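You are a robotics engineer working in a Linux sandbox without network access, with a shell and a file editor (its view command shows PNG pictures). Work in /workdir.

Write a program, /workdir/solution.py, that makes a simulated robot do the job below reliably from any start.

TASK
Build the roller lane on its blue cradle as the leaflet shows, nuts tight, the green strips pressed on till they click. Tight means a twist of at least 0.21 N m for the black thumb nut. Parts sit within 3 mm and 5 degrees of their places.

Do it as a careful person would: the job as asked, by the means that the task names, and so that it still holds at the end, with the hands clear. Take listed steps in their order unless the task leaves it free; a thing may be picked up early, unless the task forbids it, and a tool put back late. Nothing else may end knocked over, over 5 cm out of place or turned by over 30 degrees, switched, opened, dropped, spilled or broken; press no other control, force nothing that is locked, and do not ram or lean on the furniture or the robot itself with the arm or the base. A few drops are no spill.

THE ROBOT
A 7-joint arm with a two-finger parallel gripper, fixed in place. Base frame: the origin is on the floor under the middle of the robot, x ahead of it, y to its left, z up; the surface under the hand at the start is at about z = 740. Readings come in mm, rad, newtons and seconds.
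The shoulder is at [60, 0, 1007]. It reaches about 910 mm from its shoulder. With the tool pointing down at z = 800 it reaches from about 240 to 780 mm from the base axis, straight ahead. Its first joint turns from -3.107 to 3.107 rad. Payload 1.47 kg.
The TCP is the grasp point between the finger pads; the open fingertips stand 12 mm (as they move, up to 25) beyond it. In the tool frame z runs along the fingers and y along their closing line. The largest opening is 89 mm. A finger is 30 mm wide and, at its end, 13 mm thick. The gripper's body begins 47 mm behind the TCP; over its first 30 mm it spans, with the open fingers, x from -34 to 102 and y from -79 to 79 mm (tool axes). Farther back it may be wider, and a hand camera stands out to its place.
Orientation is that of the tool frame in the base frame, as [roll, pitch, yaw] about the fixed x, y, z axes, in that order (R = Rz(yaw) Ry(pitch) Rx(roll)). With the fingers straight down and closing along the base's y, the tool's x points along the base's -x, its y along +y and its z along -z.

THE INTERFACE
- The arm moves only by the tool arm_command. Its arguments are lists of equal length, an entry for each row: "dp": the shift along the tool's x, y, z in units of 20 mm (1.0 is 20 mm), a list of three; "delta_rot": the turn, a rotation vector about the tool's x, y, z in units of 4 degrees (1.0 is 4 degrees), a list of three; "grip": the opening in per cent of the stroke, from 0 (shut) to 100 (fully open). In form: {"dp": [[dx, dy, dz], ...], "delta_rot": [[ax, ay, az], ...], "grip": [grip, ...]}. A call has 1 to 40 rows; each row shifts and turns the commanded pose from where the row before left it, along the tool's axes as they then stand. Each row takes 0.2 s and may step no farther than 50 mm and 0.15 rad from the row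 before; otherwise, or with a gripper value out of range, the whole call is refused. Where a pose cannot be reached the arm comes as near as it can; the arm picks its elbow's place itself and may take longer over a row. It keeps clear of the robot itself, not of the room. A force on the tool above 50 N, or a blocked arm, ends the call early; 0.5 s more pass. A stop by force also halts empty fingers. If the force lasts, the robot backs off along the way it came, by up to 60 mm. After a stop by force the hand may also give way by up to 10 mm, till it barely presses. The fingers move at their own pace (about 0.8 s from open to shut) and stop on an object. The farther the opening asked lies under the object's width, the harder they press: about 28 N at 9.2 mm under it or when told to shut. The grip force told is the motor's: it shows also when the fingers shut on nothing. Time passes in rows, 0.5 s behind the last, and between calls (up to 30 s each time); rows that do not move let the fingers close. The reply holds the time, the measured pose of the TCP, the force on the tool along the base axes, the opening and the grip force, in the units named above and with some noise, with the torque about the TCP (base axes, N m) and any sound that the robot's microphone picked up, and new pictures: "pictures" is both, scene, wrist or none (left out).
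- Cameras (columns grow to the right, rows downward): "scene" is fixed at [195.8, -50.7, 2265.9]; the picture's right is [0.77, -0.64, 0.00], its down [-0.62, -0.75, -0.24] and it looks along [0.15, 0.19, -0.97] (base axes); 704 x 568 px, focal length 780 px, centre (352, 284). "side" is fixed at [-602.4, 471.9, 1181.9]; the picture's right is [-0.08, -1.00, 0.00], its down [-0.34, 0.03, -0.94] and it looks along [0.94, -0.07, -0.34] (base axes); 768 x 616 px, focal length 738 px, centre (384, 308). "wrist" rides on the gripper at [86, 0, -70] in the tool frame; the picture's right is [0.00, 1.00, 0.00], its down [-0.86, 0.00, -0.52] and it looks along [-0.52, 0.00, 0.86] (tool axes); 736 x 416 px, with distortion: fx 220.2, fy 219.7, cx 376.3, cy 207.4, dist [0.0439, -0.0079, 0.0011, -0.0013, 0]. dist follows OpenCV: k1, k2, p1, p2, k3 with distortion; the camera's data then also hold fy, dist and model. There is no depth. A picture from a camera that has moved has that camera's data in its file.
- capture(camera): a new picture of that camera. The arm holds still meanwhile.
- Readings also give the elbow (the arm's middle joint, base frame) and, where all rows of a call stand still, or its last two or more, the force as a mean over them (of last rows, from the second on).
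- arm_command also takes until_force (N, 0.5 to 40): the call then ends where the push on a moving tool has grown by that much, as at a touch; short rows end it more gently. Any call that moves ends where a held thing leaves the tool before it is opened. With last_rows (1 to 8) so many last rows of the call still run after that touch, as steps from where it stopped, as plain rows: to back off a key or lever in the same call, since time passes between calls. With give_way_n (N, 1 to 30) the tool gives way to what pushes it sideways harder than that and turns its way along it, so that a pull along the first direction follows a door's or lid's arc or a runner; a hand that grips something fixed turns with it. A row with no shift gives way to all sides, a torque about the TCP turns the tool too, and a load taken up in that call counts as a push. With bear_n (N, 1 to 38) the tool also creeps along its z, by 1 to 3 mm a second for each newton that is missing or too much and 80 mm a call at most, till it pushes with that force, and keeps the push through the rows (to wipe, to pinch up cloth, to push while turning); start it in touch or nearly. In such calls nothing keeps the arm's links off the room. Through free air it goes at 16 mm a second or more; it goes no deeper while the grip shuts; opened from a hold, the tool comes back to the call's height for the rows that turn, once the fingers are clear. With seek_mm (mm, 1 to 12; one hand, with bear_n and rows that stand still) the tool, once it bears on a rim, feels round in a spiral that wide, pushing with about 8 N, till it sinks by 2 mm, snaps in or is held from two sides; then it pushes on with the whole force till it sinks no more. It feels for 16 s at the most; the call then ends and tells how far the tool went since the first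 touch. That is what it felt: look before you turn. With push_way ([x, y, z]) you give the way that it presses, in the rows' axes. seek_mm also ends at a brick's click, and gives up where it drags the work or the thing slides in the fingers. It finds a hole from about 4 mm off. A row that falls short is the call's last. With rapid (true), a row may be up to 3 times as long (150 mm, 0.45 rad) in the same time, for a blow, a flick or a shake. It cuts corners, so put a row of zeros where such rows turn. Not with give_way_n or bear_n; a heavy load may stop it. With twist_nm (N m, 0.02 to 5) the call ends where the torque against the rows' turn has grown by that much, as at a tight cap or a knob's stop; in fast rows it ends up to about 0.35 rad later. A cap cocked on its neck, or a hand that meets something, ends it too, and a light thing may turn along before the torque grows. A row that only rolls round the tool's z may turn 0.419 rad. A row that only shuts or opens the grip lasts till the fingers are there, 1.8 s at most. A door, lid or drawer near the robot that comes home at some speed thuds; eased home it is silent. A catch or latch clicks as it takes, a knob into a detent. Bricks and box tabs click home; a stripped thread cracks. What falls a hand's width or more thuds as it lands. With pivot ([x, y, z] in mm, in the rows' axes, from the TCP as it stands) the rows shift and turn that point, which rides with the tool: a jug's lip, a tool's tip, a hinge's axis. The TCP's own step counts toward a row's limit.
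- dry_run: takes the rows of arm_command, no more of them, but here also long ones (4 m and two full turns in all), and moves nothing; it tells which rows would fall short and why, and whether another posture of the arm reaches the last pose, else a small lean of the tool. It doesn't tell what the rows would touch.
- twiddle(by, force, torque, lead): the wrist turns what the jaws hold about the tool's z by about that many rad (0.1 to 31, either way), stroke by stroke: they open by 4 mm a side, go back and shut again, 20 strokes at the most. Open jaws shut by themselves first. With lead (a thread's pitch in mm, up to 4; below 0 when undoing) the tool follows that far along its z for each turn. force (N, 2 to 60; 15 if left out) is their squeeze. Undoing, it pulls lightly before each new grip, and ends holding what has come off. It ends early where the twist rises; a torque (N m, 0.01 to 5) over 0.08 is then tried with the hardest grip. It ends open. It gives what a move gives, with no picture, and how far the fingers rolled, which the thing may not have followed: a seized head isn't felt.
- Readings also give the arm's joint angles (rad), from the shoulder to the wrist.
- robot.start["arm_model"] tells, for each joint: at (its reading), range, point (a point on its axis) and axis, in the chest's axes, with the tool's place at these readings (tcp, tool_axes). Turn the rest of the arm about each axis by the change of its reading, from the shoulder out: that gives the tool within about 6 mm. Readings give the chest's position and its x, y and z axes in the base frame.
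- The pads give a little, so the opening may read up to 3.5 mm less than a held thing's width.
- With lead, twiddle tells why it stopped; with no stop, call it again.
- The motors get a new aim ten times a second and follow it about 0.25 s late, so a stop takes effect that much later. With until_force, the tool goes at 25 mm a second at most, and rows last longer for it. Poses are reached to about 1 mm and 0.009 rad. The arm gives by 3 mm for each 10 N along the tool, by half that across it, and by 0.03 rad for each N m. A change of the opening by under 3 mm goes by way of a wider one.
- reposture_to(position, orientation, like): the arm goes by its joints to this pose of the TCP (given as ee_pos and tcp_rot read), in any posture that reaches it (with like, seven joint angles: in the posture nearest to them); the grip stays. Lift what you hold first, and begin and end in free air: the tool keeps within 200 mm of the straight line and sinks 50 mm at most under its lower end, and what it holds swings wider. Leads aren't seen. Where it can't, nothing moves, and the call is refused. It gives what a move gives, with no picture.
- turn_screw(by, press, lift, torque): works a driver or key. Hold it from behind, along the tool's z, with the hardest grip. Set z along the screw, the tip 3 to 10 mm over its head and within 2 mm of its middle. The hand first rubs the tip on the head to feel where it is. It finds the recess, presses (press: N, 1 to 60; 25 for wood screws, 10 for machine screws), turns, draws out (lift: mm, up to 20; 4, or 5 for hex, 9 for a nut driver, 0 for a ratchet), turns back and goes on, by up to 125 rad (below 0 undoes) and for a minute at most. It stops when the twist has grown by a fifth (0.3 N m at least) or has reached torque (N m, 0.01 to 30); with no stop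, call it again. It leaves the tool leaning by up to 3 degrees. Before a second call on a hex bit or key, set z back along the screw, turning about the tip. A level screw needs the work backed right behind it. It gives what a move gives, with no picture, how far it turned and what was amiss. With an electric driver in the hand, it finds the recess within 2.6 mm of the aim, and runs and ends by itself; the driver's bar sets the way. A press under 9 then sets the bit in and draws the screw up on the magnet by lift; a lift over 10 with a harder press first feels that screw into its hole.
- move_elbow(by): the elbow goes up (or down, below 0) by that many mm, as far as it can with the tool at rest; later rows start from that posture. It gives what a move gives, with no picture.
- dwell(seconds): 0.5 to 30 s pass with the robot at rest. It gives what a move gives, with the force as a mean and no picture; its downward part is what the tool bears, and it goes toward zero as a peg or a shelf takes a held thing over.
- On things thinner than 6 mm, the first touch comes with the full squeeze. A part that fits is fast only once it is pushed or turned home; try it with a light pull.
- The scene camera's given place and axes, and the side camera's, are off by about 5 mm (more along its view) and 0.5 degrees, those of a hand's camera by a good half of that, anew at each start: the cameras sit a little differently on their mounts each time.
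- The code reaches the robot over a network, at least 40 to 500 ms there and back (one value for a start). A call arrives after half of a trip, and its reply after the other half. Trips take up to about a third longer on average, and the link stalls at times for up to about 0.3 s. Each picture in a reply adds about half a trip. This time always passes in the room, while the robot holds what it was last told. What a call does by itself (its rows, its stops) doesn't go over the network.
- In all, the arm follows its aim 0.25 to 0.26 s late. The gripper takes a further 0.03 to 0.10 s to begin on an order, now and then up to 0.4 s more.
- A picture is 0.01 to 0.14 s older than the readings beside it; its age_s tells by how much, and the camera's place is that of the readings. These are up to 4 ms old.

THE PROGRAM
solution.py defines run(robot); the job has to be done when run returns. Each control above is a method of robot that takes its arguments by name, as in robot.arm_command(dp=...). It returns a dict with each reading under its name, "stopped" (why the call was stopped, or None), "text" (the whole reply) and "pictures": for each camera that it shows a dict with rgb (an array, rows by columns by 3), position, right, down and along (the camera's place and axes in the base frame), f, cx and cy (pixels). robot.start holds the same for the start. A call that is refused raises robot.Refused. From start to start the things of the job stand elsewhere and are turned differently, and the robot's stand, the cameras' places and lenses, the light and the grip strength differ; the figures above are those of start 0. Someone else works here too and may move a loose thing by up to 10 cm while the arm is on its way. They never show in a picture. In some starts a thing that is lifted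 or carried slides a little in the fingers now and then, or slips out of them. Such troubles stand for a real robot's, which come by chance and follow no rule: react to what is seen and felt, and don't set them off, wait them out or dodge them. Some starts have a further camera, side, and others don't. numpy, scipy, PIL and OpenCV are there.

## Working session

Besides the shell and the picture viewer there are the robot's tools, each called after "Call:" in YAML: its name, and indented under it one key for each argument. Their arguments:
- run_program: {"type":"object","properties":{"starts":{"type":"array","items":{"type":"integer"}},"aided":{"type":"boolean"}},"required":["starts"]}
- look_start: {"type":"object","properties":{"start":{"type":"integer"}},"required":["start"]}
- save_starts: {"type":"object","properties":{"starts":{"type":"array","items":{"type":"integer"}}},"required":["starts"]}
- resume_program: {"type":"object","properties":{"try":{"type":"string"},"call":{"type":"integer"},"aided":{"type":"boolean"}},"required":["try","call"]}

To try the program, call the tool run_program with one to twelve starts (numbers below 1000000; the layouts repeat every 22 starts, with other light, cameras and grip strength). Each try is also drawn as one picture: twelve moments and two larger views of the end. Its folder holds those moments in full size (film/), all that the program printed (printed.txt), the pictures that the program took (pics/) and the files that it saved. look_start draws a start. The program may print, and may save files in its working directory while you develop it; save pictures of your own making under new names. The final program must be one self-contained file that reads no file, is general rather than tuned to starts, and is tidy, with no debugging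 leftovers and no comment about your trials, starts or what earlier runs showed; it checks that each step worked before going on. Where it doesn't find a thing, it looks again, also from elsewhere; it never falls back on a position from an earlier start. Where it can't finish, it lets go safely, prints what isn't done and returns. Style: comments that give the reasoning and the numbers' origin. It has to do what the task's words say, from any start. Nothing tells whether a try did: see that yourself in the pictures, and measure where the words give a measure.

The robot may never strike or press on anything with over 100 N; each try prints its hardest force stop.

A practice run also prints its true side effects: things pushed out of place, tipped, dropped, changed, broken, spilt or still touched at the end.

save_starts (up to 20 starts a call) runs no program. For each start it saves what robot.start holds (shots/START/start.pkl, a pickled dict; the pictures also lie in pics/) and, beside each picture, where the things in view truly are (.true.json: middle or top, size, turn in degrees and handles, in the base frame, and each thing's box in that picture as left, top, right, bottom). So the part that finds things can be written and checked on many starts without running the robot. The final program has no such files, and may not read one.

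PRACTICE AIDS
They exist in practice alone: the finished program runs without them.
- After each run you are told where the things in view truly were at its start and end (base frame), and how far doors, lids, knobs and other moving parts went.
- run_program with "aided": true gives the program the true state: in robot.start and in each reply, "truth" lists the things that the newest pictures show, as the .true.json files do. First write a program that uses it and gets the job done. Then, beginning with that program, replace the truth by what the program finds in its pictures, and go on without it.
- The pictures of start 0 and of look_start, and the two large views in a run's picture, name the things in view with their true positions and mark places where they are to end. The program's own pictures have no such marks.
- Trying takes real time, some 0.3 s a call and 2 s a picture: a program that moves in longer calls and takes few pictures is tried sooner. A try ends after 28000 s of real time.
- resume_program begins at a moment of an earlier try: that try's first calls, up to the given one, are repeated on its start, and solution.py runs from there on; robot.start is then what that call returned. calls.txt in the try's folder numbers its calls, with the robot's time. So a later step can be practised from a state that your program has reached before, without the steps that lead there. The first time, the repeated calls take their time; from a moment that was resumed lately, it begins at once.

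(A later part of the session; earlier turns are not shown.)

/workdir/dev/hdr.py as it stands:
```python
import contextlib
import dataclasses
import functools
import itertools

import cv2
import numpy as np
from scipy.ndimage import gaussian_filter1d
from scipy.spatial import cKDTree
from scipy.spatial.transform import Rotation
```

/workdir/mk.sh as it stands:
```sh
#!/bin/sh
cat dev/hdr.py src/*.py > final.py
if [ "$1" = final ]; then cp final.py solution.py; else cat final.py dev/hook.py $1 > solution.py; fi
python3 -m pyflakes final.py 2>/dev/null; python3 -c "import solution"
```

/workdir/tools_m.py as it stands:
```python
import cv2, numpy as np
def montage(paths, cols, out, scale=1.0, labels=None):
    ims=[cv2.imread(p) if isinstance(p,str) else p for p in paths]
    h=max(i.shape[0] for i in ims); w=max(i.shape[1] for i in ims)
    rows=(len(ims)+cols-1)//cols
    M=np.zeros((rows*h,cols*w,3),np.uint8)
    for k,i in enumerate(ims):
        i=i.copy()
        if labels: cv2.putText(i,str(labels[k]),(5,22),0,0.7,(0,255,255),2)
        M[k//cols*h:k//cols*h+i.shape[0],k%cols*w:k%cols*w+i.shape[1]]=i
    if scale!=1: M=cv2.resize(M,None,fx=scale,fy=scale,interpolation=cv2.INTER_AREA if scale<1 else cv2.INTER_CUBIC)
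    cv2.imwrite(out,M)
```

```bash
cd /workdir && cat src/70_hand.py src/80_build.py
```

```text
# ---------------------------------------------------------------- looking, carrying and gripping

@dataclasses.dataclass
class Grasp:
    tool: np.ndarray           # where the hand shuts
    grip: np.ndarray           # the tool's pose in the part's frame once it has shut
    opening: int
    goal: np.ndarray           # where the part is to go


class Worker:
    """The arm and the hand camera at the bench."""

    def __init__(self, robot):
        self.robot, self.arm, self.bench, self.camera = robot, Arm(robot), Bench(), Camera()
        self.kin = self.arm.kin
        self.held, self.grip = None, None

    # -- getting about

    def travel(self, goal):
        """Up, across and down, as low as passes everything: what slips from there does not fall far."""
        bench, start = self.bench, self.arm.aim
        bodies = [(hand(round(self.arm.width)), np.eye(4))]
        bodies += [(self.held.kind.shape, inv(self.grip))] if self.held else []
        margin = 14 if self.held else 6                # a held part may have slid down or tipped
        for over_cradle, height in itertools.product((False, True), range(0, 320, 15)):
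            A, B = (lifted(T, max(0, BENCH + height - min(bottom(s, T @ D) for s, D in bodies))) for T in (start, goal))
            # Over the cradle there is room to turn even a rail round.
            hub = [frame((*bench.site[:2, 3], T[2, 3]), T[:3, :3]) for T in (A, B)] if over_cradle else []
            stops = [A] + hub + [B]
            way = [T for P, Q in zip(stops, stops[1:]) for T in self.kin.between(P, Q, 15, 4, self.arm.roll)]
            if all(bench.room(s, T @ D, self.held, margin) >= margin for T in way[::-4] + way for s, D in bodies) \
                    and all(self.kin.solve(T) is not None for T in way[::-8]):
                for T in stops + [goal]:
                    if distance(T, self.arm.aim) > 0.2 or angle_between(T, self.arm.aim) > 0.1:
                        self.arm.move(T, 25 if self.held else 40)
                return
        raise Trouble("there is no clear way")

    def capture(self):
        picture = self.robot.capture(camera="wrist")["pictures"]["wrist"]
        return View(picture, self.camera, (hand(round(self.arm.width)), self.arm.pose))

    def look(self, point, facing, away, side=0.0, leans=(0, 15, 30, 45, -15, -30)):
        """A view, as a list, of the point from `away` mm; empty if the arm gets to no such place."""
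        for lean in leans:
            # The fingers fill the picture's lower part, so the point is put 12 degrees over its middle.
            T = hand_down(point, facing, lean) @ frame(away * np.array([0.33, 0, -0.94]) + (0, side, 0) - CAMERA_AT)
            if self.kin.reaches(T) and self.bench.room(hand(round(self.arm.width)), T, most=15) >= 15:
                self.travel(T)
                return [self.capture()]
        return []

    def toward_robot(self, point):
        return self.kin.bearing(point) + 180

    def look_about(self, point, away):
        """Two views of the point, side by side."""
        return [view for side in (-0.3, 0.3) for view in self.look(point, self.toward_robot(point), away, side * away)]

    # -- finding things

    def find_cradle(self):
        """Seeks the cradle in the start's pictures, else from a ring of places, and takes a look at it."""
        start, kin = self.robot.start, self.kin
        views = [View(picture, Camera(), (hand(round(start["width"])), pose_of(start)) if name == "wrist" else None)
                 for name, picture in start["pictures"].items()]
        # Nothing is known yet of what stands on the bench; the leaflet, 264 mm high, is the tallest thing.
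        self.arm.move(lifted(self.arm.aim, max(1, BENCH + 310 - self.arm.aim[2, 3])))
        self.arm.jaws(0)
        self.bench.site = shift(*self.arm.aim[:2, 3], BENCH)
        for bearing in (None, 0, 45, -45, 90):
            if bearing is not None:
                point = apply(shift(*kin.shoulder[:2], BENCH) @ spin(2, bearing), (450, 0, 0))
                views = self.look(point, bearing + 180, 380, leans=(15, 30))
            plan = Plan(views, shift(*kin.shoulder[:2], BENCH), (-400, 800), (-800, 800), 5.0)
            for _, guess in plan.candidates(CRADLE, np.eye(4), 10, 360, 1) if views else ():
                above = self.look(guess[:3, 3], self.toward_robot(guess[:3, 3]), 380, leans=(15, 30, 0))
                plan = Plan(above, guess, (-300, 300), (-300, 300))
                for _, T in plan.candidates(CRADLE, np.eye(4), 10, 360, 1) if above else ():
                    T = fit(CRADLE, T, above, LEVEL)
                    if match(CRADLE, T, above)[0] > 0.5:
                        return T
        raise Trouble("the cradle was not found")

    def overview(self):
        """Views of the whole bench from high up, which keeps the hand over the leaflet."""
        points = [apply(self.bench.site, (x, y, 0)) for x, y in
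                  ((-380, 0), (-380, 210), (0, 190), (380, 210), (380, 0), (0, 0))]
        views = []
        for point in points:
            with contextlib.suppress(Trouble):
                for nearer in (0, 80, 160):
                    aim = point + nearer * unit((self.kin.shoulder - point) * (1, 1, 0))
                    view = self.look(aim, self.toward_robot(aim), 375, leans=(18, 30))
                    views += view
                    if view:
                        break
        return views

    def survey(self):
        """Finds the cradle, sets the hand camera right by it, and finds all the other things."""
        bench, cradle = self.bench, self.find_cradle()
        bench.site = cradle if apply(inv(cradle), self.kin.shoulder)[1] < 0 else cradle @ spin(2, 180)
        self.arm.repose()
        views = self.overview()
        # Seen from all round, an error of the camera's mount shows apart from the cradle's own place.
        point = apply(cradle, (20, 0, 16))
        for turn, lean in ((-125, 0), (-65, 25), (0, -10), (65, 25), (125, 0)):
            views += self.look(point, self.toward_robot(point) + turn, 215, leans=(lean, 10))
        cradle = fit(CRADLE, fit(CRADLE, cradle, views, LEVEL), views, LEVEL, reach=5, calibrate=True)
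        self.cradle = Thing(CRADLES, cradle)
        bench.things.append(self.cradle)
        bench.discover(views, *SITE)
        bench.chart(views)

    def search(self, near=None):
        """Looks for what is missing: about the place where it was last known, then all over the bench."""
        bench = self.bench
        self.arm.jaws(0)
        for point in ([] if near is None else [near]) + [None]:
            views = self.overview() if point is None else self.look_about(np.r_[point[:2], BENCH], 290)
            area = SITE if point is None else [(c - 300, c + 300) for c in apply(inv(bench.site), point)[:2]]
            for anywhere in (False, True) if views else ():
                bench.discover(views, *area, anywhere)
                if not any(bench.missing(kind) for kind in SOUGHT if kind.grips):
                    return

    def locate(self, thing, views):
        """Measures a thing anew.  If it is no longer there, it is sought and the step starts afresh."""
        pose, agreement = self.bench.measure(thing.kind, thing.pose, views, thing)
        if min(agreement, match(thing.kind.shape, pose, views[-1:], self.bench.shapes(thing))[0] + 0.15) < 0.35:
            self.bench.things.remove(thing)
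            self.search(thing.middle)
            raise Trouble(f"the {thing.kind.name} was not where it had been")
        thing.pose = pose

    # -- picking up

    def plan(self, thing, goals):
        """The best grasp with which the thing can be taken from where it lies to one of the goals, or None."""
        kind, bench, kin = thing.kind, self.bench, self.kin

        def room(opening, T):
            return min(bench.room(hand(opening), lifted(T, dz), thing) for dz in (0, 12, 30))

        @functools.lru_cache(maxsize=None)
        def goal_for(i):
            grip = kind.grips[i][1]
            for goal in sorted(goals, key=lambda goal: abs(kin.roll(goal @ grip)) // 45):
                T = goal @ grip
                if T[2, 2] < -0.6 and kin.reaches(T) and room(round(kind.width + 6), T) > 0.5:
                    return goal
            return None

        options = []
        for (i, (cost, grip)), (extra, twist, play) in itertools.product(enumerate(kind.grips), kind.twists):
            tool = thing.pose @ twist @ grip
            if tool[2, 2] < -0.6:                      # at most 53 degrees from upright
                options.append((cost + extra + abs(kin.roll(tool)) / 100, i, tool, round(kind.width + 2 * play)))
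        best, least = None, np.inf
        for cost, i, tool, opening in sorted(options, key=lambda o: o[0]):
            if cost >= least:
                break
            if bottom(hand(opening), tool) < BENCH + 0.5 or not kin.reaches(tool) or not kin.reaches(lifted(tool, 75)):
                continue
            spare = min(room(opening, tool), bench.room(hand(round(kind.width)), tool, thing))
            cost += 2 * max(3.5 - spare, 0)
            if spare > 0.5 and cost < least and goal_for(i) is not None \
                    and gap(hand(opening), tool, kind.shape, thing.pose) > 0.5:
                best, least = Grasp(tool, kind.grips[i][1], opening, goal_for(i)), cost
        return best

    def hover(self, thing, grasp):
        """How far over the grasp the open fingers are clear of the thing's top."""
        return apply(thing.pose, thing.kind.shape.hull)[:, 2].max() + 10 - bottom(hand(grasp.opening), grasp.tool)

    def pick(self, thing, goals):
        """Takes the thing up so that it can go to one of the goals, and tells which; None if no grasp allows that."""
        arm, kind = self.arm, thing.kind
        grasp = self.plan(thing, goals)
        facing = self.toward_robot(thing.middle) if grasp is None else heading(grasp.tool[:3, 1]) - 90
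        arm.jaws(round(kind.width + 12))
        # A long part is seen from over its near end, so that this end is in the picture.
        point = thing.middle - apply(spin(2, facing), (70, 0, 0)) * (kind.shape.radius > 100)
        views = self.look(point, facing, 180 + 0.3 * kind.shape.radius, 70) or self.look_about(thing.middle, 290)
        arm.repose()
        self.locate(thing, views)
        if self.bench.recheck(views, thing.middle):
            self.search(thing.middle)
        for _ in range(3):
            grasp = self.plan(thing, goals)
            if grasp is None:
                return None
            arm.jaws(grasp.opening)
            self.travel(lifted(grasp.tool, self.hover(thing, grasp)))
            before = thing.pose
            self.locate(thing, views + [self.capture()])
            grasp.tool = thing.pose @ inv(before) @ grasp.tool
            if distance(before, thing.pose) < 2.5 and angle_between(before, thing.pose) < 3:
                break
        rise = self.hover(thing, grasp)
        arm.settle(lifted(grasp.tool, rise - 6))
        if arm.feel(6 - rise, 6, 2.5) and arm.pose[2, 3] > grasp.tool[2, 3] + 2.5:
            arm.move(lifted(arm.aim, rise), 10)
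            raise Trouble(f"the fingers met something on the way down to the {kind.name}")
        arm.jaws(0)
        # The pads centre the part and square it to them; along them it stays as it lay.
        slack = (inv(grasp.tool) @ arm.pose)[:3, 3]
        self.held, self.grip = thing, grasp.grip @ shift(slack[0], 0, slack[2])
        self.check_hold()
        arm.move(lifted(arm.aim, 45 if kind is STOPS else 20), 6)        # straight out of its holder or notch
        self.check_hold()
        return grasp.goal

    def holds(self):
        # The pads give, so the opening reads up to 3.5 mm less than the part's width.
        return max(self.held.kind.width - 4, 1.5) < self.arm.width < self.held.kind.width + 2.5

    def check_hold(self):
        if not self.holds():
            raise Trouble(f"the {self.held.kind.name} is not in the fingers")

    def carry(self, goal, height):
        """Brings the held part over its goal, and sees there how it sits in the fingers by now."""
        shape = self.held.kind.shape
        self.travel(lifted(goal, height) @ self.grip)
        self.check_hold()
        pads = self.arm.pose @ shift(z=17)
        slide = slide_in_fingers(shape, self.arm.pose @ inv(self.grip), pads, self.capture())
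        if np.linalg.norm(slide[:3, 3]) > 1.6 or angle_between(slide, np.eye(4)) > 1.5:        # less is noise
            self.grip = self.grip @ shift(z=17) @ inv(slide) @ shift(z=-17)

    def let_go(self, rise=30):
        """Opens just enough to free the part, and draws the fingers up."""
        thing = self.held
        thing.pose = self.arm.pose @ inv(self.grip)
        self.arm.jaws(round(thing.kind.width + 6))
        self.held = None
        self.arm.move(lifted(self.arm.aim, rise), 8)

    def put_down(self, goal):
        """Sets the held part on the bench."""
        thing = self.held
        self.carry(goal, 20)
        self.arm.move(lifted(goal, 6) @ self.grip, 8)
        self.arm.feel(-12, 3)
        self.let_go()
        thing.pose = goal

    def put_by(self, thing):
        """Moves a thing to a free spot near the robot."""
        for rest, _ in thing.kind.rests[:2 if thing.kind is NUTS else 1]:    # a nut on its head is laid down first
            goal = self.pick(thing, self.bench.free_spots(thing, rest, self.kin.shoulder))
            if goal is not None:
                return self.put_down(goal)
        raise Trouble(f"there is no grasp for the {thing.kind.name}")


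# ---------------------------------------------------------------- building the lane

THREAD_PITCH = 1.25            # M8; a nut sinks by this much in a turn
TIGHT = 0.3                    # N m: the 0.21 that is asked, and room for the torque reading's noise


class Builder(Worker):
    """The leaflet's steps, each checked before the next."""

    def clear_lane(self):
        """Whatever lies where the lane will be could not be got at later, so it is put by first."""
        for thing in self.bench.loose():
            if thing in self.bench.things and gap(thing.kind.shape, thing.pose, LANE, self.cradle.pose) < 4:
                self.put_by(thing)

    def insert(self, seat):
        """Lowers the held part into its seat by feel; where it is caught, tries a little to the side."""
        arm, kind = self.arm, self.held.kind
        self.carry(seat, kind.entry + 14)
        for x, y in kind.probes:
            arm.settle(lifted(seat @ shift(x, y), kind.entry + 3) @ self.grip, 6)
            arm.feel(-kind.entry - 9, 10 if kind is STRIPS else 5)
            self.check_hold()
            if kind is STRIPS:
                # One that has clicked also holds against a light pull; one that has not comes up with it.
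                if "snap" in str(arm.reply.get("heard")) or arm.feel(6, 5):
                    return
            elif (arm.pose @ inv(self.grip))[2, 3] < seat[2, 3] + kind.home:
                return
            self.carry_again(seat)
        raise Trouble(f"the {kind.name} does not go into its seat")

    def carry_again(self, seat):
        self.arm.move(lifted(self.arm.aim, seat[2, 3] + self.held.kind.entry + 3 - (self.arm.aim @ inv(self.grip))[2, 3]), 6)

    def inspect(self, thing, seat, slack=0.0):
        """Looks whether the thing sits in its seat, or at most `slack` over it."""
        kind, point = thing.kind, apply(seat, thing.kind.shape.middle)
        for away in (170, 230):
            views = self.look_about(point, away + 0.3 * kind.shape.radius)
            pose, agreement = self.bench.measure(kind, lifted(seat, slack), views, thing)
            off = inv(seat) @ pose
            axis = 2 if kind is NUTS else 0            # a nut or a roller may stand at any turn about its own axis
            if agreement > 0.3 and np.linalg.norm(off[:2, 3]) < 2.5 and -2.5 < off[2, 3] < slack + 2.5 \
                    and off[axis, axis] > np.cos(np.radians(4)):
                thing.pose = pose
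                return
        if agreement > 0.4:
            thing.pose = pose
        else:
            self.bench.things.remove(thing)
            self.search(point)
        raise Trouble(f"the {kind.name} does not sit right")

    def tighten(self, nut, seat):
        """Runs the nut down in long strokes with a light grip, then twists it tight."""
        arm, kin = self.arm, self.kin
        top = np.r_[seat[:2, 3], nut.pose[2, 3] + 58.5]
        T = hand_down(top, self.toward_robot(top))
        arm.jaws(39)
        self.travel(lifted(T, 25))
        arm.settle(lifted(T, 15))
        if arm.feel(-15, 6, 2.5):
            raise Trouble("the fingers met something on the way down to the nut")
        for _ in range(9):                             # 7.4 mm of thread are 7.4 strokes of 290 degrees
            self.roll(-145 - arm.roll)
            # Asked 3.5 mm under the head's width, the pads slip on it before the thread can come to harm.
            arm.jaws(26.5)
            seated = self.roll(290, THREAD_PITCH * 290 / 360, twist_nm=0.1)
            arm.jaws(39)
            if seated:
                break
        self.roll(-60 - arm.roll)
        for _ in range(3):
            arm.note(self.robot.twiddle(by=20, force=15, torque=TIGHT, lead=THREAD_PITCH))
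            arm.aim, arm.opening = arm.pose, arm.width
            if "torque asked" in str(arm.reply["stopped"]):
                break
        tight = "torque asked" in str(arm.reply["stopped"])
        arm.move(lifted(arm.aim, 30), 8)
        if not tight:
            raise Trouble("the nut does not get tight")

    def roll(self, degrees, sink=0.0, **how):
        """Turns the tool about its own axis, in rows just under the 0.419 rad that are allowed."""
        n = int(abs(degrees) / 23) + 1
        return self.arm.rows([self.arm.aim @ shift(z=sink * k / n) @ spin(2, degrees * k / n) for k in range(1, n + 1)], **how)

    def install(self, kind, seat):
        """One try at bringing a part of that kind to the seat."""
        bench = self.bench
        if bench.missing(kind):
            self.search()
        if kind is RAILS:
            self.clear_lane()
        parts = sorted(bench.loose(kind), key=lambda t: np.linalg.norm(t.middle - seat[:3, 3]))
        if not parts:
            raise Trouble(f"no {kind.name} was found")
        seats = [seat @ spin(2, turn) for turn in kind.turns]
        thing = next((t for t in parts if self.plan(t, seats)), None)
        if thing is None:
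            thing = parts[0]
            self.put_by(thing)
        goal = self.pick(thing, seats)
        if goal is None:
            raise Trouble(f"there is no grasp for the {kind.name}")
        self.insert(goal)
        self.let_go()
        if kind is NUTS:
            thing.pose = lifted(goal, max(thing.pose[2, 3] - goal[2, 3], 7))
            self.tighten(thing, goal)
        self.inspect(thing, goal)
        thing.seat = goal

    def recover(self):
        """Empties the hand after a mishap, and finds what it has lost."""
        arm, thing = self.arm, self.held
        if thing is not None and self.holds():
            spots = self.bench.free_spots(thing, thing.kind.rests[0][0], self.kin.shoulder)
            self.put_down(next(T for T in spots if self.kin.reaches(T @ self.grip)))
        elif thing is not None:
            thing.pose = arm.pose @ inv(self.grip)
            self.let_go()
            self.bench.things.remove(thing)
            self.search(thing.middle)

    def build(self):
        self.survey()
        for number, (kind, place) in enumerate(STEPS):
            for attempt in range(6):
                try:
                    self.recover()
                    self.install(kind, self.cradle.pose @ place)
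                    break
                except Trouble as trouble:
                    print(f"Part {number + 1} ({kind.name}): {trouble}.")
            else:
                return number
        return len(STEPS)


def run(robot):
    builder = Builder(robot)
    done = builder.build()
    builder.arm.move(lifted(builder.arm.aim, 80))
    print("done", done)
```

```bash
cd /workdir && cat dev/hook.py dev/p1.py dev/lib.py lay.py
```

```text
# ======== development hook (not part of the final program)
import pickle, time, traceback
np.set_printoptions(suppress=True, precision=1, linewidth=200)
SKIP=('t','ee_pos','tcp_rot','contact_force','torque','width','gripper_force','joint angles','elbow','chest position','chest axes',"joints allow a turn about the tool's z of",'mean force','truth')
class Spy:
    def __init__(s,robot): s.r=robot; s.start=robot.start; s.Refused=robot.Refused; s.log=open('moves.txt','w'); s.n=0; s.t=0; s.truth=[]; s.pics=0; s.last=robot.start; s.meta=[]
    def __getattr__(s,name):
        f=getattr(s.r,name)
        def call(**kw):
            s.n+=1
            try: r=f(**kw)
            except s.Refused as e:
                print(f'{s.t:.0f} #{s.n} REFUSED {name} {e}'); raise
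            s.t=r.get('t',s.t)
            if name=='capture':
                s.pics+=1; s.truth=r.get('truth',[])
                s.meta.append(dict(n=s.n,p=s.last['ee_pos'],R=pose_of(s.last)[:3,:3],w=s.last['width'],pic={k:v for k,v in r['pictures']['wrist'].items() if k!='rgb'},truth=s.truth))
                pickle.dump(s.meta,open('meta.pkl','wb'))
                print(f'{s.t:.1f} #{s.n} capture {s.pics}',file=s.log,flush=True); return r
            s.last=r
            extra=[l[:110] for l in r['text'].split('\n') if l.split(':')[0] not in SKIP]
            o={k:v for k,v in kw.items() if k not in('dp','delta_rot','grip','position','orientation','like')}
            line=f"{s.t:.1f} #{s.n} {name[:4]} n={len(kw.get('dp',[]))} {o or ''} p={r['ee_pos']} F={r['contact_force']} M={r['torque']} w={r['width']} q3={r['joint angles'][2]:.2f} q7={r['joint angles'][6]:.2f} {extra or ''}"
            print(line,file=s.log,flush=True)
            if (r['stopped'] and not o) or 'heard' in r or name=='twiddle': print('     ',line)
            return r
        return call
OFF={'rail':shift(y=-8,z=17),'guide strip':shift(z=11),'end stop':spin(2,90)@shift(z=33),'thumb nut':shift(z=22)}
def vs_truth(kind,T):
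    X=T@OFF.get(kind.name,np.eye(4)); c=[t for t in SPY.truth if kind.name.split()[-1] in t['name']]
    if not c: return ''
    t=min(c,key=lambda t:np.linalg.norm(t['centre']-X[:3,3])); e=X[:3,:3].T@(X[:3,3]-t['centre'])
    return f" err{e} yaw {(heading(X[:3,0])-t['yaw']+90)%180-90:.1f} tilt {t['tilt']} ft{t['foot_top_z']}" if np.linalg.norm(e)<40 else ' no truth'
def rel(T):
    D=inv(B.bench.site)@T; return f"{D[:3,3]} y{heading(D[:3,0]):.1f} p{np.degrees(np.arcsin(np.clip(D[2,0],-1,1))):.1f} r{np.degrees(np.arcsin(np.clip(D[2,1],-1,1))):.1f}"
def say(*a): print(f'{SPY.t:.0f} #{SPY.n} p{SPY.pics}',*a,flush=True)
def after(cls,name,f):
    old=getattr(cls,name)
    def new(self,*a,**k):
        t=time.process_time(); r=old(self,*a,**k); f(self,r,time.process_time()-t,*a,**k); return r
    setattr(cls,name,new)
def before(cls,name,f):
    old=getattr(cls,name)
    def new(self,*a,**k): f(self,*a,**k); return old(self,*a,**k)
    setattr(cls,name,new)
def _m(self,r,dt,kind,T,views,but=None,**k):
    if but is not None: say('  measure',kind.name,rel(r[0]),f'm{r[1]:.2f} moved {distance(T,r[0]):.1f}',vs_truth(kind,r[0]))
after(Bench,'measure',_m)
def _d(self,r,dt,views,xs,ys,anywhere=False):
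    say('discover',len(views),anywhere,f'{dt:.0f}s missing',{k.name:self.missing(k) for k in SOUGHT if self.missing(k)})
    for t in self.things:
        if not hasattr(t,'told'): t.told=1; print('      ',t.kind.name,rel(t.pose))
after(Bench,'discover',_d)
after(Bench,'recheck',lambda s,r,dt,*a: r and say('GONE',[(t.kind.name,rel(t.pose)) for t in r]))
after(Worker,'survey',lambda s,r,dt: (say('mount',s.camera.mount[:3],np.degrees(s.camera.mount[3:]).round(2).tolist(),s.camera.tint.round(2).tolist()),pickle.dump(dict(mount=s.camera.mount,votes=s.camera.votes,cradle=s.cradle.pose),open('cal.pkl','wb'))))
def _p(s,r,dt,thing,goals):
    if r is None: say('  plan',thing.kind.name,'None',f'{dt:.1f}s')
    else:
        D=inv(thing.pose)@r.tool
        if dt>2 or D[2,2]>-0.999 or abs(D[0,3])>1: say('  plan',thing.kind.name,D[:3,3],'dir',D[:3,2].round(2).tolist(),r.opening,f'roll {s.kin.roll(r.tool):.0f} {dt:.1f}s')
after(Worker,'plan',_p)
before(Worker,'pick',lambda s,t,g: say('PICK',t.kind.name,rel(t.pose)))
before(Worker,'put_down',lambda s,g: say('PUT DOWN',rel(g)))
before(Worker,'search',lambda s,near=None: say('SEARCH',near))
_sl=slide_in_fingers
def slide_in_fingers(shape,T,pads,view):
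    r=_sl(shape,T,pads,view); say('  slide',r[:3,3],f'{np.degrees(np.arcsin(r[0,2])):.0f} deg','planned',vs_truth(B.held.kind,T)); return r
def _f(s,r,dt,dz,force,step=1):
    if B.held is not None: say('  feel',r,rel(s.pose@inv(B.grip)),'F',s.reply['contact_force'],'M',s.reply['torque'])
    elif r: say('  feel empty stopped',rel(s.pose))
after(Arm,'feel',_f)
after(Builder,'roll',lambda s,r,dt,*a,**k: r and say('  roll stopped',rel(s.arm.pose),s.arm.reply['torque']))
_init=Builder.__init__
def _i(self,robot):
    global B; B=self; _init(self,robot)
Builder.__init__=_i
_run=run
def run(robot):
    global SPY; SPY=Spy(robot); t=time.time()
    try: _run(SPY)
    except Exception: traceback.print_exc(file=sys.stdout)
    say('END cpu',round(time.process_time()),'real',round(time.time()-t))
import sys
exec(open('dev/lib.py').read())
from lay import truth
OFF={'rail':(RAILS,shift(y=-8,z=17)),'strip':(STRIPS,shift(z=11)),'stop':(STOPS,spin(2,90)@shift(z=33)),'nut':(NUTS,shift(z=22)),'white':(WHITES,shift()),'red':(REDS,shift())}
class R: pass
for i in map(int,sys.argv[1:]):
    r=R(); r.start=pickle.load(open(f'shots/{i}/start.pkl','rb')); w=Builder(r); th=truth(i); b=w.bench
    cr=[t for t in th if 'cradle' in t['name']][0]; C=frame(cr['centre'])@spin(2,cr['yaw'])@shift(x=-37,z=-17); b.site=C
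    b.things.append(Thing(CRADLES,C))
    for t in th:
        for k,(kind,off) in OFF.items():
            if k in t['name']: b.things.append(Thing(kind,frame(t['centre'])@spin(2,t['yaw'])@inv(off)))
    if i not in (6,7,14,15,16,19): b.things.append(Thing(TRAYS,C@shift(-295,65)))
    out=''; t0=time.time()
    for kind,place in STEPS:
        seat=C@place; parts=sorted(b.loose(kind),key=lambda t:np.linalg.norm(t.middle-seat[:3,3]))
        if not parts: b.things.append(Thing(kind,seat,seat)); continue
        if kind is RAILS:
            for t in b.loose():
                if gap(t.kind.shape,t.pose,LANE,C)<4: out+=f' clear {t.kind.name}:{w.plan(t,[C@shift(0,-200,11)@spin(2,90+s) for s in (0,180)]) is not None};'; t.pose=C@shift(-200,-200,11)
        t=parts[0]; g=w.plan(t,[seat@spin(2,a) for a in kind.turns])
        if g is None:
            g=w.plan(t,[C@shift(0,200)@spin(2,s)@kind.rests[0][0] for s in (0,90,180,270)]); out+=f' STAGE {kind.name}'
        if g is None: out+=' NONE'
        else:
            D=inv(t.pose)@g.tool
            if D[2,2]>-0.999 or abs(D[0,3])>1: out+=f' {kind.name[:3]} x{apply(D,[0,0,25])[0]:.0f} p{np.degrees(np.arcsin(D[0,2])):.0f} r{np.degrees(np.arcsin(D[1,2])):.0f} o{g.opening};'
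        t.pose=t.seat=seat
    print(i,f'{time.time()-t0:.0f}s',out,flush=True)
import pickle,glob,sys,time
sys.path.insert(0,'/workdir')
for f in ['dev/hdr.py']+sorted(glob.glob('src/*.py')): exec(compile(open(f).read(),f,'exec'))
from tools_m import montage
cv2.setNumThreads(1)
np.set_printoptions(suppress=True,precision=2,linewidth=200)
def mkviews(V,cam):
    return [View(v['pic'],cam,(hand(round(v['w'])),frame(v['p'],v['R']))) for v in V]
COL=dict(wood=(30,60,110),tan=(90,170,220),pale=(255,255,255),dark=(200,0,200),blue=(255,80,0),green=(0,255,0),red=(0,0,255),yellow=(0,255,255))
def classes(m):
    im=np.zeros(m['wood'].shape+(3,))
    for k,c in COL.items():
        a=(m[k]/(255 if m[k].dtype==np.uint8 else 1))[...,None]*(0.5 if k=='dark' else 1); im=im*(1-a)+a*np.array(c)
    return im.astype(np.uint8)
def draw(v,things,s=1,im=None):
    if im is None: im=cv2.resize((255*(v.rgb[...,::-1]/255)**0.75).astype(np.uint8),None,fx=s,fy=s,interpolation=cv2.INTER_CUBIC)
    for sh,T in things:
        o=Outline(v,sh,T)
        for (x,y),r in zip((o.uv+0.5)*s-0.5,o.rim): cv2.circle(im,(int(x*16),int(y*16)),12,(0,255,255) if r else (255,0,255),-1,cv2.LINE_AA,4)
    return im
import pickle,json,numpy as np
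def truth(i):
    th={}
    for c in ['scene','wrist','side']:
        try: L=json.load(open(f'shots/{i}/pics/000_{c}.true.json'))['things']
        except FileNotFoundError: continue
        for t in L: th[(t['name'],tuple(t['centre']))]=t
    return list(th.values())
if __name__=='__main__':
  for i in range(22):
    th=truth(i)
    cr=[t for t in th if 'cradle' in t['name']][0]
    a=np.radians(cr['yaw']);R=np.array([[np.cos(a),np.sin(a)],[-np.sin(a),np.cos(a)]])
    print(i,'base',R@(-np.array(cr['centre'][:2])).round())
    s=''
    for t in sorted(th,key=lambda t:t['name']):
        p=R@(np.array(t['centre'][:2])-cr['centre'][:2])
        if 'cradle' in t['name']: continue
        s+=f" {t['name'].split()[0][:3]}({p[0]:.0f},{p[1]:.0f},{t['centre'][2]-740:.0f},{(t['yaw']-cr['yaw']+180)%360-180:.0f})"
    print(s)
```

```bash
cd /workdir && ./mk.sh && git add -A src dev mk.sh >/dev/null 2>&1; git commit -qm draft; python3 lay.py
```

```text
0 base [-107.48023074 -439.8204179 ]
 bla(191,148,22,171) bla(221,-66,22,84) gre(474,46,11,-80) gre(377,153,11,94) red(-488,158,11,45) red(-303,265,11,110) slo(-37,151,17,0) slo(-32,226,17,176) whi(-466,-1,11,118) whi(-360,-88,11,-179) whi(-263,137,22,90) whi(-355,137,22,90) whi(-194,-1,11,-46) whi(-402,137,22,90) yel(211,68,42,-1)
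1 base [  -7. -440.]
 bla(230,-55,22,-32) bla(440,50,22,-95) gre(316,92,11,86) gre(372,132,11,95) red(-355,-7,22,90) red(-371,237,11,-7) slo(-58,153,17,-5) slo(-57,231,17,-1) whi(-312,-110,11,3) whi(-474,-34,11,-41) whi(-263,137,22,90) whi(-355,158,20,-10) whi(-195,13,11,-109) whi(-497,137,11,-104) yel(224,52,42,37)
2 base [  -7.77817459 -490.02499936]
 bla(231,8,22,107) bla(246,98,22,-73) gre(475,66,11,80) gre(390,129,11,94) red(-365,-106,11,-175) red(-371,231,11,168) slo(-40,158,17,-4) slo(35,268,17,179) whi(-310,-7,22,90) whi(-489,16,11,148) whi(-264,136,22,90) whi(-199,-24,11,-81) whi(-365,126,20,-18) whi(-477,171,11,-93) yel(246,202,42,-3)
3 base [-107.48023074 -439.8204179 ]
 bla(462,22,22,149) bla(184,255,22,76) gre(301,164,11,-87) gre(392,98,11,94) red(-491,-9,11,171) red(-247,151,20,4) slo(-5,138,17,-178) slo(-40,223,17,0) whi(-310,-7,22,90) whi(-428,-93,11,175) whi(-206,16,11,-71) whi(-318,257,11,139) whi(-263,-7,22,90) whi(-486,86,11,10) yel(240,173,42,8)
4 base [ 193. -390.]
 bla(215,-40,22,7) bla(193,46,22,14) gre(437,97,11,101) gre(370,82,11,89) red(-485,100,11,11) red(-463,213,11,-160) slo(-2,148,17,-5) slo(-9,244,17,-4) whi(-310,20,20,168) whi(-401,-7,22,90) whi(-339,-103,11,-7) whi(-344,261,11,-53) whi(-202,-2,11,-65) whi(-472,-58,11,-78) yel(290,126,42,-24)
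5 base [-107. -340.]
 bla(423,171,22,58) bla(204,8,22,-5) gre(318,152,11,-84) gre(372,35,11,93) red(-278,-94,11,-4) red(-226,119,11,91) slo(-31,158,17,2) slo(-14,261,17,2) whi(-429,-93,11,143) whi(-456,10,16,-8) whi(-263,137,22,90) whi(-302,243,11,-24) whi(-263,-7,22,90) whi(-442,158,17,-156) yel(234,234,42,-10)
6 base [ -57.27564928 -490.02499936]
 bla(188,199,22,116) bla(484,49,22,-11) gre(312,73,11,94) gre(361,78,11,92) red(-348,-48,22,88) red(-296,94,22,88) slo(-44,148,17,3) slo(-187,243,17,-179) whi(-265,-141,11,177) whi(-395,-47,22,88) whi(-251,93,22,88) whi(-343,95,22,88) whi(-463,-16,11,51) whi(-496,166,11,48) yel(214,49,42,-6)
7 base [  43. -440.]
 bla(229,242,22,174) bla(241,-61,22,112) gre(300,91,11,89) gre(415,95,11,61) red(-332,-39,22,90) red(-287,106,22,90) slo(-33,142,17,1) slo(-84,223,17,5) whi(-286,-38,22,90) whi(-378,-39,22,90) whi(-385,240,11,170) whi(-333,105,22,90) whi(-463,15,11,102) whi(-442,110,16,-171) yel(230,134,42,33)
8 base [-157. -390.]
 bla(194,109,22,-168) bla(228,-64,22,65) gre(328,78,11,94) gre(395,49,11,93) red(-355,-7,22,90) red(-309,137,22,90) slo(-24,149,17,-3) slo(-31,229,17,2) whi(-200,-10,11,-70) whi(-457,5,11,95) whi(-480,190,11,-100) whi(-372,247,11,7) whi(-263,-7,22,90) whi(-401,137,22,90) yel(195,210,42,-4)
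9 base [  -7.77817459 -490.02499936]
 bla(245,243,22,70) bla(257,-70,22,-68) gre(310,67,11,92) gre(378,59,11,82) red(-356,-6,22,90) red(-310,137,22,90) slo(-48,153,17,-3) slo(-45,242,17,-7) whi(-310,-7,22,90) whi(-485,163,11,-55) whi(-214,47,11,90) whi(-334,231,11,-167) whi(-291,-101,11,-2) whi(-501,102,11,-179) yel(238,159,42,13)
10 base [  43. -340.]
 bla(276,-88,22,-108) bla(374,27,22,129) gre(495,69,11,75) gre(308,234,11,-88) red(-355,-7,22,90) red(-200,56,11,-68) slo(-46,154,17,-1) slo(-37,229,17,0) whi(-309,-7,22,90) whi(-362,117,20,-10) whi(-263,137,22,90) whi(-244,-99,11,14) whi(-494,-16,11,-124) whi(-499,127,11,-147) yel(187,181,42,-24)
11 base [-107.48023074 -439.8204179 ]
 bla(205,-8,22,-110) bla(245,109,22,-180) gre(344,206,11,93) gre(434,35,11,-71) red(-284,264,11,-1) red(-467,-42,11,77) slo(-36,159,17,1) slo(-18,228,17,1) whi(-310,-7,22,90) whi(-402,-7,22,90) whi(-326,139,20,12) whi(-407,74,20,-180) whi(-180,-11,11,113) whi(-451,182,11,83) yel(232,205,42,-4)
12 base [-106.77312396 -490.02499936]
 bla(170,135,22,96) bla(251,-46,22,126) gre(465,36,11,-84) gre(358,28,11,91) red(-355,-7,22,90) red(-459,21,16,7) slo(-43,138,17,1) slo(-38,239,17,-175) whi(-308,-7,22,90) whi(-449,-81,11,-97) whi(-444,154,11,-100) whi(-307,134,20,-1) whi(-226,-6,18,-15) whi(-346,258,11,27) yel(241,199,42,20)
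13 base [ -57. -390.]
 bla(210,-24,22,88) bla(195,43,22,-102) gre(291,144,11,90) gre(358,39,11,92) red(-477,131,11,67) red(-309,137,22,90) slo(17,165,17,1) slo(-6,238,17,178) whi(-412,-5,20,145) whi(-326,-106,11,19) whi(-263,137,22,90) whi(-355,137,22,90) whi(-192,-57,11,100) whi(-401,137,22,90) yel(236,132,42,3)
14 base [  43. -440.]
 bla(279,-31,22,92) bla(405,96,22,-129) gre(334,59,11,90) gre(366,60,11,90) red(-335,-25,22,94) red(-352,233,11,16) slo(-10,146,17,4) slo(-41,236,17,1) whi(-255,-19,20,-11) whi(-494,110,11,45) whi(-253,125,22,94) whi(-345,118,22,94) whi(-493,-10,11,-3) whi(-391,115,22,94) yel(251,130,42,-33)
15 base [  76.95632028 -398.55705334]
 bla(193,-36,22,75) bla(231,47,22,6) gre(322,225,11,81) gre(405,143,11,88) red(-415,-98,11,25) red(-316,142,22,93) slo(-18,205,17,2) slo(32,296,17,7) whi(-247,-89,11,34) whi(-474,5,11,148) whi(-270,145,22,93) whi(-318,291,11,93) whi(-490,110,11,-13) whi(-403,255,11,-7) yel(216,196,42,15)
16 base [-156.97770542 -439.8204179 ]
 bla(415,16,22,-100) bla(163,222,22,-14) gre(326,63,11,90) gre(362,62,11,90) red(-240,2,18,-170) red(-274,-115,11,-159) slo(-16,152,17,-1) slo(-37,229,17,0) whi(-322,13,22,90) whi(-479,-11,15,24) whi(-327,276,11,-70) whi(-235,214,11,86) whi(-490,90,11,110) whi(-338,164,20,-179) yel(245,191,42,17)
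17 base [ -56.56854249 -439.8204179 ]
 bla(232,-14,22,79) bla(238,305,22,-80) gre(330,55,11,83) gre(441,120,11,-93) red(-355,-7,22,90) red(-308,137,22,90) slo(-37,151,17,0) slo(24,221,17,-177) whi(-481,48,11,-21) whi(-400,-7,22,90) whi(-262,-108,11,-159) whi(-355,137,22,90) whi(-260,-31,20,-171) whi(-317,231,11,8) yel(206,127,42,-1)
18 base [  -7. -440.]
 bla(219,181,22,8) bla(165,176,22,-156) gre(318,60,11,90) gre(387,163,11,-93) red(-355,-7,22,90) red(-309,137,22,90) slo(-51,155,17,1) slo(-10,261,17,3) whi(-217,-27,11,-92) whi(-328,260,11,-116) whi(-263,137,22,90) whi(-355,137,22,90) whi(-472,-33,11,-56) whi(-460,123,11,109) yel(245,83,42,29)
19 base [ -57.27564928 -539.52247405]
 bla(190,-110,22,-118) bla(243,1,22,119) gre(317,85,11,91) gre(412,118,11,-79) red(-351,6,22,90) red(-305,149,22,90) slo(-28,156,17,-3) slo(-7,238,17,2) whi(-473,-26,11,149) whi(-358,-112,11,170) whi(-259,150,22,90) whi(-499,112,11,31) whi(-189,-53,11,-85) whi(-397,149,22,90) yel(252,165,42,3)
20 base [-107.48023074 -439.8204179 ]
 bla(207,261,22,110) bla(267,-18,22,-23) gre(316,112,11,91) gre(380,59,11,-78) red(-286,-21,20,31) red(-310,137,22,90) slo(-45,146,17,-1) slo(-16,258,17,-169) whi(-295,-112,11,24) whi(-443,66,17,-178) whi(-467,169,11,109) whi(-333,255,11,161) whi(-182,-60,11,91) whi(-453,-46,11,100) yel(206,150,42,15)
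21 base [  -7. -390.]
 bla(198,-49,22,-180) bla(248,73,22,-94) gre(340,75,11,91) gre(476,30,11,110) red(-452,-86,11,178) red(-209,52,11,81) slo(-37,151,17,0) slo(-37,229,17,0) whi(-485,140,11,-30) whi(-441,-36,18,11) whi(-263,137,22,90) whi(-269,230,11,8) whi(-232,-84,11,-145) whi(-401,137,22,90) yel(196,191,42,17)bash: git: command not found
```

Call:
run_program:
  starts: [1,3]
  aided: true

```text
start 1: the program ran to its end; ended at 1378 s after 636 calls; force stops 0; side effects: none; picture: runs/012_start1/film.png
truly, at the start (base frame, mm): blue lane cradle middle [440.0, -7.0, 757.0], turned -90.0 degrees; slotted rail middle [593.0, 51.0, 757.0], turned -95.0 degrees; slotted rail middle [671.0, 50.0, 757.0], turned -91.0 degrees; white roller middle [330.0, 305.0, 751.0], turned -87.0 degrees; white roller middle [406.0, 467.0, 751.0], turned -131.0 degrees; white roller middle [577.0, 256.0, 762.0], turned 0.0 degrees; white roller middle [598.0, 348.0, 760.0], turned -100.0 degrees; red brake roller middle [433.0, 348.0, 762.0], turned 0.0 degrees; white roller middle [453.0, 188.0, 751.0], turned 161.0 degrees; white roller middle [577.0, 490.0, 751.0], turned 166.0 degrees; red brake roller middle [677.0, 364.0, 751.0], turned -97.0 degrees; yellow end stop middle [492.0, -231.0, 782.0], turned -53.0 degrees; green guide strip middle [532.0, -323.0, 751.0], turned -4.0 degrees; green guide strip middle [572.0, -379.0, 751.0], turned 5.0 degrees; black thumb nut middle [385.0, -237.0, 762.0], turned -122.0 degrees; black thumb nut middle [490.0, -447.0, 762.0], turned 175.0 degrees
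truly, at the end (base frame, mm): blue lane cradle middle [439.0, -7.0, 757.0], turned -90.0 degrees; slotted rail middle [510.0, 31.0, 773.0], turned -90.0 degrees; slotted rail middle [368.0, 31.0, 773.0], turned 90.0 degrees; white roller middle [440.0, 131.0, 777.0], turned 180.0 degrees; white roller middle [440.0, 51.0, 777.0], turned 180.0 degrees; white roller middle [440.0, 171.0, 777.0], turned 0.0 degrees; white roller middle [599.0, 348.0, 760.0], turned -100.0 degrees; red brake roller middle [433.0, 348.0, 762.0], turned 0.0 degrees; white roller middle [439.0, 91.0, 777.0], turned 180.0 degrees; white roller middle [440.0, -29.0, 777.0], turned 180.0 degrees; red brake roller middle [439.0, 11.0, 777.0], turned 180.0 degrees; yellow end stop middle [492.0, -231.0, 782.0], turned -53.0 degrees; green guide strip middle [532.0, -323.0, 751.0], turned -4.0 degrees; green guide strip middle [572.0, -379.0, 751.0], turned 5.0 degrees; black thumb nut middle [360.0, 130.0, 781.0], turned -111.0 degrees; black thumb nut middle [360.0, -70.0, 781.0], turned -170.0 degrees
6   10.9] y170.2 p-0.0 r0.0 m0.74 moved 8.5  err[ 2.7  4.5 -9. ] yaw -0.1 tilt 8 ft[748.0, 772.0]
1185 #616 p89   measure red roller [-322.2  -24.1   11. ] y90.4 p-0.0 r-0.0 m0.92 moved 7.9  err[-11.6   2.3 -11. ] yaw 0.1 tilt 0 ft[751.0, 773.0]
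1185 #616 p89   plan white roller None 39.3s
Part 13 (white roller): there is no grasp for the white roller.
1185 #616 p89   plan white roller None 40.5s
1185 #616 p89 PICK white roller [-324.3  149.6   10.9] y170.2 p-0.0 r0.0
1185 #616 p89   plan white roller None 45.7s
1218 #620 p90   measure white roller [-323.8  149.8   10.9] y170.2 p-0.0 r0.0 m0.72 moved 0.6  err[ 2.3  4.2 -9. ] yaw -0.1 tilt 8 ft[748.0, 772.0]
1218 #620 p90   plan white roller None 47.4s
Part 13 (white roller): there is no grasp for the white roller.
1218 #620 p90   plan white roller None 44.8s
1218 #620 p90 PICK white roller [-323.8  149.8   10.9] y170.2 p-0.0 r0.0
1218 #620 p90   plan white roller None 44.4s
1250 #624 p91   measure white roller [-324.1  150.    10.9] y170.3 p-0.0 r0.0 m0.74 moved 0.3  err[ 2.6  4.1 -9. ] yaw -0.0 tilt 8 ft[748.0, 772.0]
1250 #624 p91   plan white roller None 48.9s
Part 13 (white roller): there is no grasp for the white roller.
1250 #624 p91   plan white roller None 36.8s
1250 #624 p91 PICK white roller [-324.1  150.    10.9] y170.3 p-0.0 r0.0
1250 #624 p91   plan white roller None 40.5s
1282 #628 p92   measure white roller [-323.9  149.6   10.9] y170.2 p-0.0 r0.0 m0.75 moved 0.4  err[ 2.3  4.4 -9. ] yaw -0.0 tilt 8 ft[748.0, 772.0]
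1282 #628 p92   plan white roller None 35.3s
Part 13 (white roller): there is no grasp for the white roller.
1282 #628 p92   plan white roller None 42.7s
1282 #628 p92 PICK white roller [-323.9  149.6   10.9] y170.2 p-0.0 r0.0
1282 #628 p92   plan white roller None 36.2s
1315 #632 p93   measure white roller [-323.9  149.6   10.9] y170.2 p-0.0 r0.0 m0.74 moved 0.0  err[ 2.3  4.4 -9. ] yaw -0.1 tilt 8 ft[748.0, 772.0]
1315 #632 p93   plan white roller None 51.6s
Part 13 (white roller): there is no grasp for the white roller.
1315 #632 p93   plan white roller None 39.9s
1315 #632 p93 PICK white roller [-323.9  149.6   10.9] y170.2 p-0.0 r0.0
1315 #632 p93   plan white roller None 37.9s
1347 #635 p94   measure white roller [-323.9  149.7   10.9] y170.1 p-0.0 r0.0 m0.74 moved 0.0  err[ 2.3  4.3 -9. ] yaw -0.1 tilt 8 ft[748.0, 772.0]
1347 #635 p94   plan white roller None 44.2s
Part 13 (white roller): there is no grasp for the white roller.
done 12
1378 #636 p94 END cpu 1163 real 2518

start 3: the program ran to its end; ended at 1198 s after 700 calls; force stops 0; side effects: none; picture: runs/012_start3/film.png
truly, at the start (base frame, mm): blue lane cradle middle [387.0, 235.0, 757.0], turned -45.0 degrees; slotted rail middle [481.0, 336.0, 757.0], turned 137.0 degrees; slotted rail middle [517.0, 421.0, 757.0], turned -45.0 degrees; white roller middle [163.0, 449.0, 762.0], turned 45.0 degrees; white roller middle [19.0, 472.0, 751.0], turned 130.0 degrees; white roller middle [253.0, 392.0, 751.0], turned -116.0 degrees; white roller middle [344.0, 642.0, 751.0], turned 94.0 degrees; red brake roller middle [33.0, 576.0, 751.0], turned 126.0 degrees; white roller middle [196.0, 416.0, 762.0], turned 45.0 degrees; white roller middle [104.0, 640.0, 751.0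], turned -35.0 degrees; red brake roller middle [319.0, 516.0, 760.0], turned -41.0 degrees; yellow end stop middle [679.0, 187.0, 782.0], turned -37.0 degrees; green guide strip middle [716.0, 138.0, 751.0], turned -132.0 degrees; green guide strip middle [734.0, 27.0, 751.0], turned 49.0 degrees; black thumb nut middle [729.0, -76.0, 762.0], turned 104.0 degrees; black thumb nut middle [697.0, 285.0, 762.0], turned 31.0 degrees
truly, at the end (base frame, mm): blue lane cradle middle [387.0, 234.0, 757.0], turned -45.0 degrees; slotted rail middle [412.0, 311.0, 773.0], turned -45.0 degrees; slotted rail middle [311.0, 210.0, 773.0], turned 135.0 degrees; white roller middle [290.0, 331.0, 777.0], turned 45.0 degrees; white roller middle [405.0, 219.0, 777.0], turned 45.0 degrees; white roller middle [319.0, 302.0, 777.0], turned -135.0 degrees; white roller middle [348.0, 275.0, 777.0], turned 45.0 degrees; red brake roller middle [33.0, 576.0, 751.0], turned 126.0 degrees; white roller middle [262.0, 360.0, 777.0], turned 45.0 degrees; white roller middle [104.0, 640.0, 751.0], turned -35.0 degrees; red brake roller middle [376.0, 246.0, 777.0], turned -135.0 degrees; yellow end stop middle [679.0, 187.0, 782.0], turned -37.0 degrees; green guide strip middle [716.0, 138.0, 751.0], turned -132.0 degrees; green guide strip middle [734.0, 27.0, 751.0], turned 49.0 degrees; black thumb nut middle [376.0, 134.0, 781.0], turned 85.0 degrees; black thumb nut middle [487.0, 246.0, 781.0], turned 13.0 degrees
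] yaw -0.0 tilt 0 ft[766.0, 788.0]
1166 #675 p83 PICK white roller [-448.2   84.1   11.4] y9.9 p-0.0 r0.0
1174 #679 p84   measure white roller [-443.6   75.8   -7.3] y10.6 p1.5 r-0.0 m0.77 moved 21.0  err[  5.   -9.5 -18.8] yaw 0.6 tilt 8 ft[739.0, 763.0]
1174 #679 p84   plan white roller None 0.2s
Part 13 (white roller): there is no grasp for the white roller.
1174 #679 p84   plan white roller None 0.2s
1174 #679 p84 PICK white roller [-443.6   75.8   -7.3] y10.6 p1.5 r-0.0
1174 #679 p84   plan white roller None 0.2s
1180 #683 p85   measure white roller [-446.1   68.5  -15.9] y8.7 p-2.3 r-0.0 m0.80 moved 11.5  err[  3.4 -16.1 -27.2] yaw -1.3 tilt 8 ft[739.0, 763.0]
1180 #683 p85   plan white roller None 0.2s
Part 13 (white roller): there is no grasp for the white roller.
1180 #683 p85   plan white roller None 0.2s
1180 #683 p85 PICK white roller [-446.1   68.5  -15.9] y8.7 p-2.3 r-0.0
1180 #683 p85   plan white roller None 0.2s
1184 #687 p86   measure white roller [-444.9   70.2  -14.2] y7.5 p-4.6 r-0.1 m0.86 moved 2.7  err[  6.1 -14.5 -25.2] yaw -2.6 tilt 8 ft[739.0, 763.0]
1184 #687 p86   plan white roller None 0.2s
Part 13 (white roller): there is no grasp for the white roller.
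1184 #687 p86   plan white roller None 0.2s
1184 #687 p86 PICK white roller [-444.9   70.2  -14.2] y7.5 p-4.6 r-0.1
1184 #687 p86   plan white roller None 0.2s
1188 #691 p87   measure white roller [-445.9   68.4  -16.4] y6.3 p-6.7 r-0.2 m0.76 moved 3.0  err[  6.4 -16.1 -27.3] yaw -3.7 tilt 8 ft[739.0, 763.0]
1188 #691 p87   plan white roller None 0.3s
Part 13 (white roller): there is no grasp for the white roller.
1188 #691 p87   plan white roller None 0.3s
1188 #691 p87 PICK white roller [-445.9   68.4  -16.4] y6.3 p-6.7 r-0.2
1188 #691 p87   plan white roller None 0.3s
1192 #695 p88   measure white roller [-445.2   69.2  -15.5] y6.1 p-7.1 r-0.2 m0.81 moved 1.4  err[  7.3 -15.3 -26.2] yaw -4.0 tilt 8 ft[739.0, 763.0]
1192 #695 p88   plan white roller None 0.2s
Part 13 (white roller): there is no grasp for the white roller.
1192 #695 p88   plan white roller None 0.2s
1192 #695 p88 PICK white roller [-445.2   69.2  -15.5] y6.1 p-7.1 r-0.2
1192 #695 p88   plan white roller None 0.2s
1196 #699 p89   measure white roller [-445.6   68.4  -17. ] y4.4 p-10.1 r-0.5 m0.75 moved 1.8  err[  8.9 -15.9 -27.4] yaw -5.7 tilt 8 ft[739.0, 763.0]
1196 #699 p89   plan white roller None 0.2s
Part 13 (white roller): there is no grasp for the white roller.
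done 12
1198 #700 p89 END cpu 105 real 1460
```

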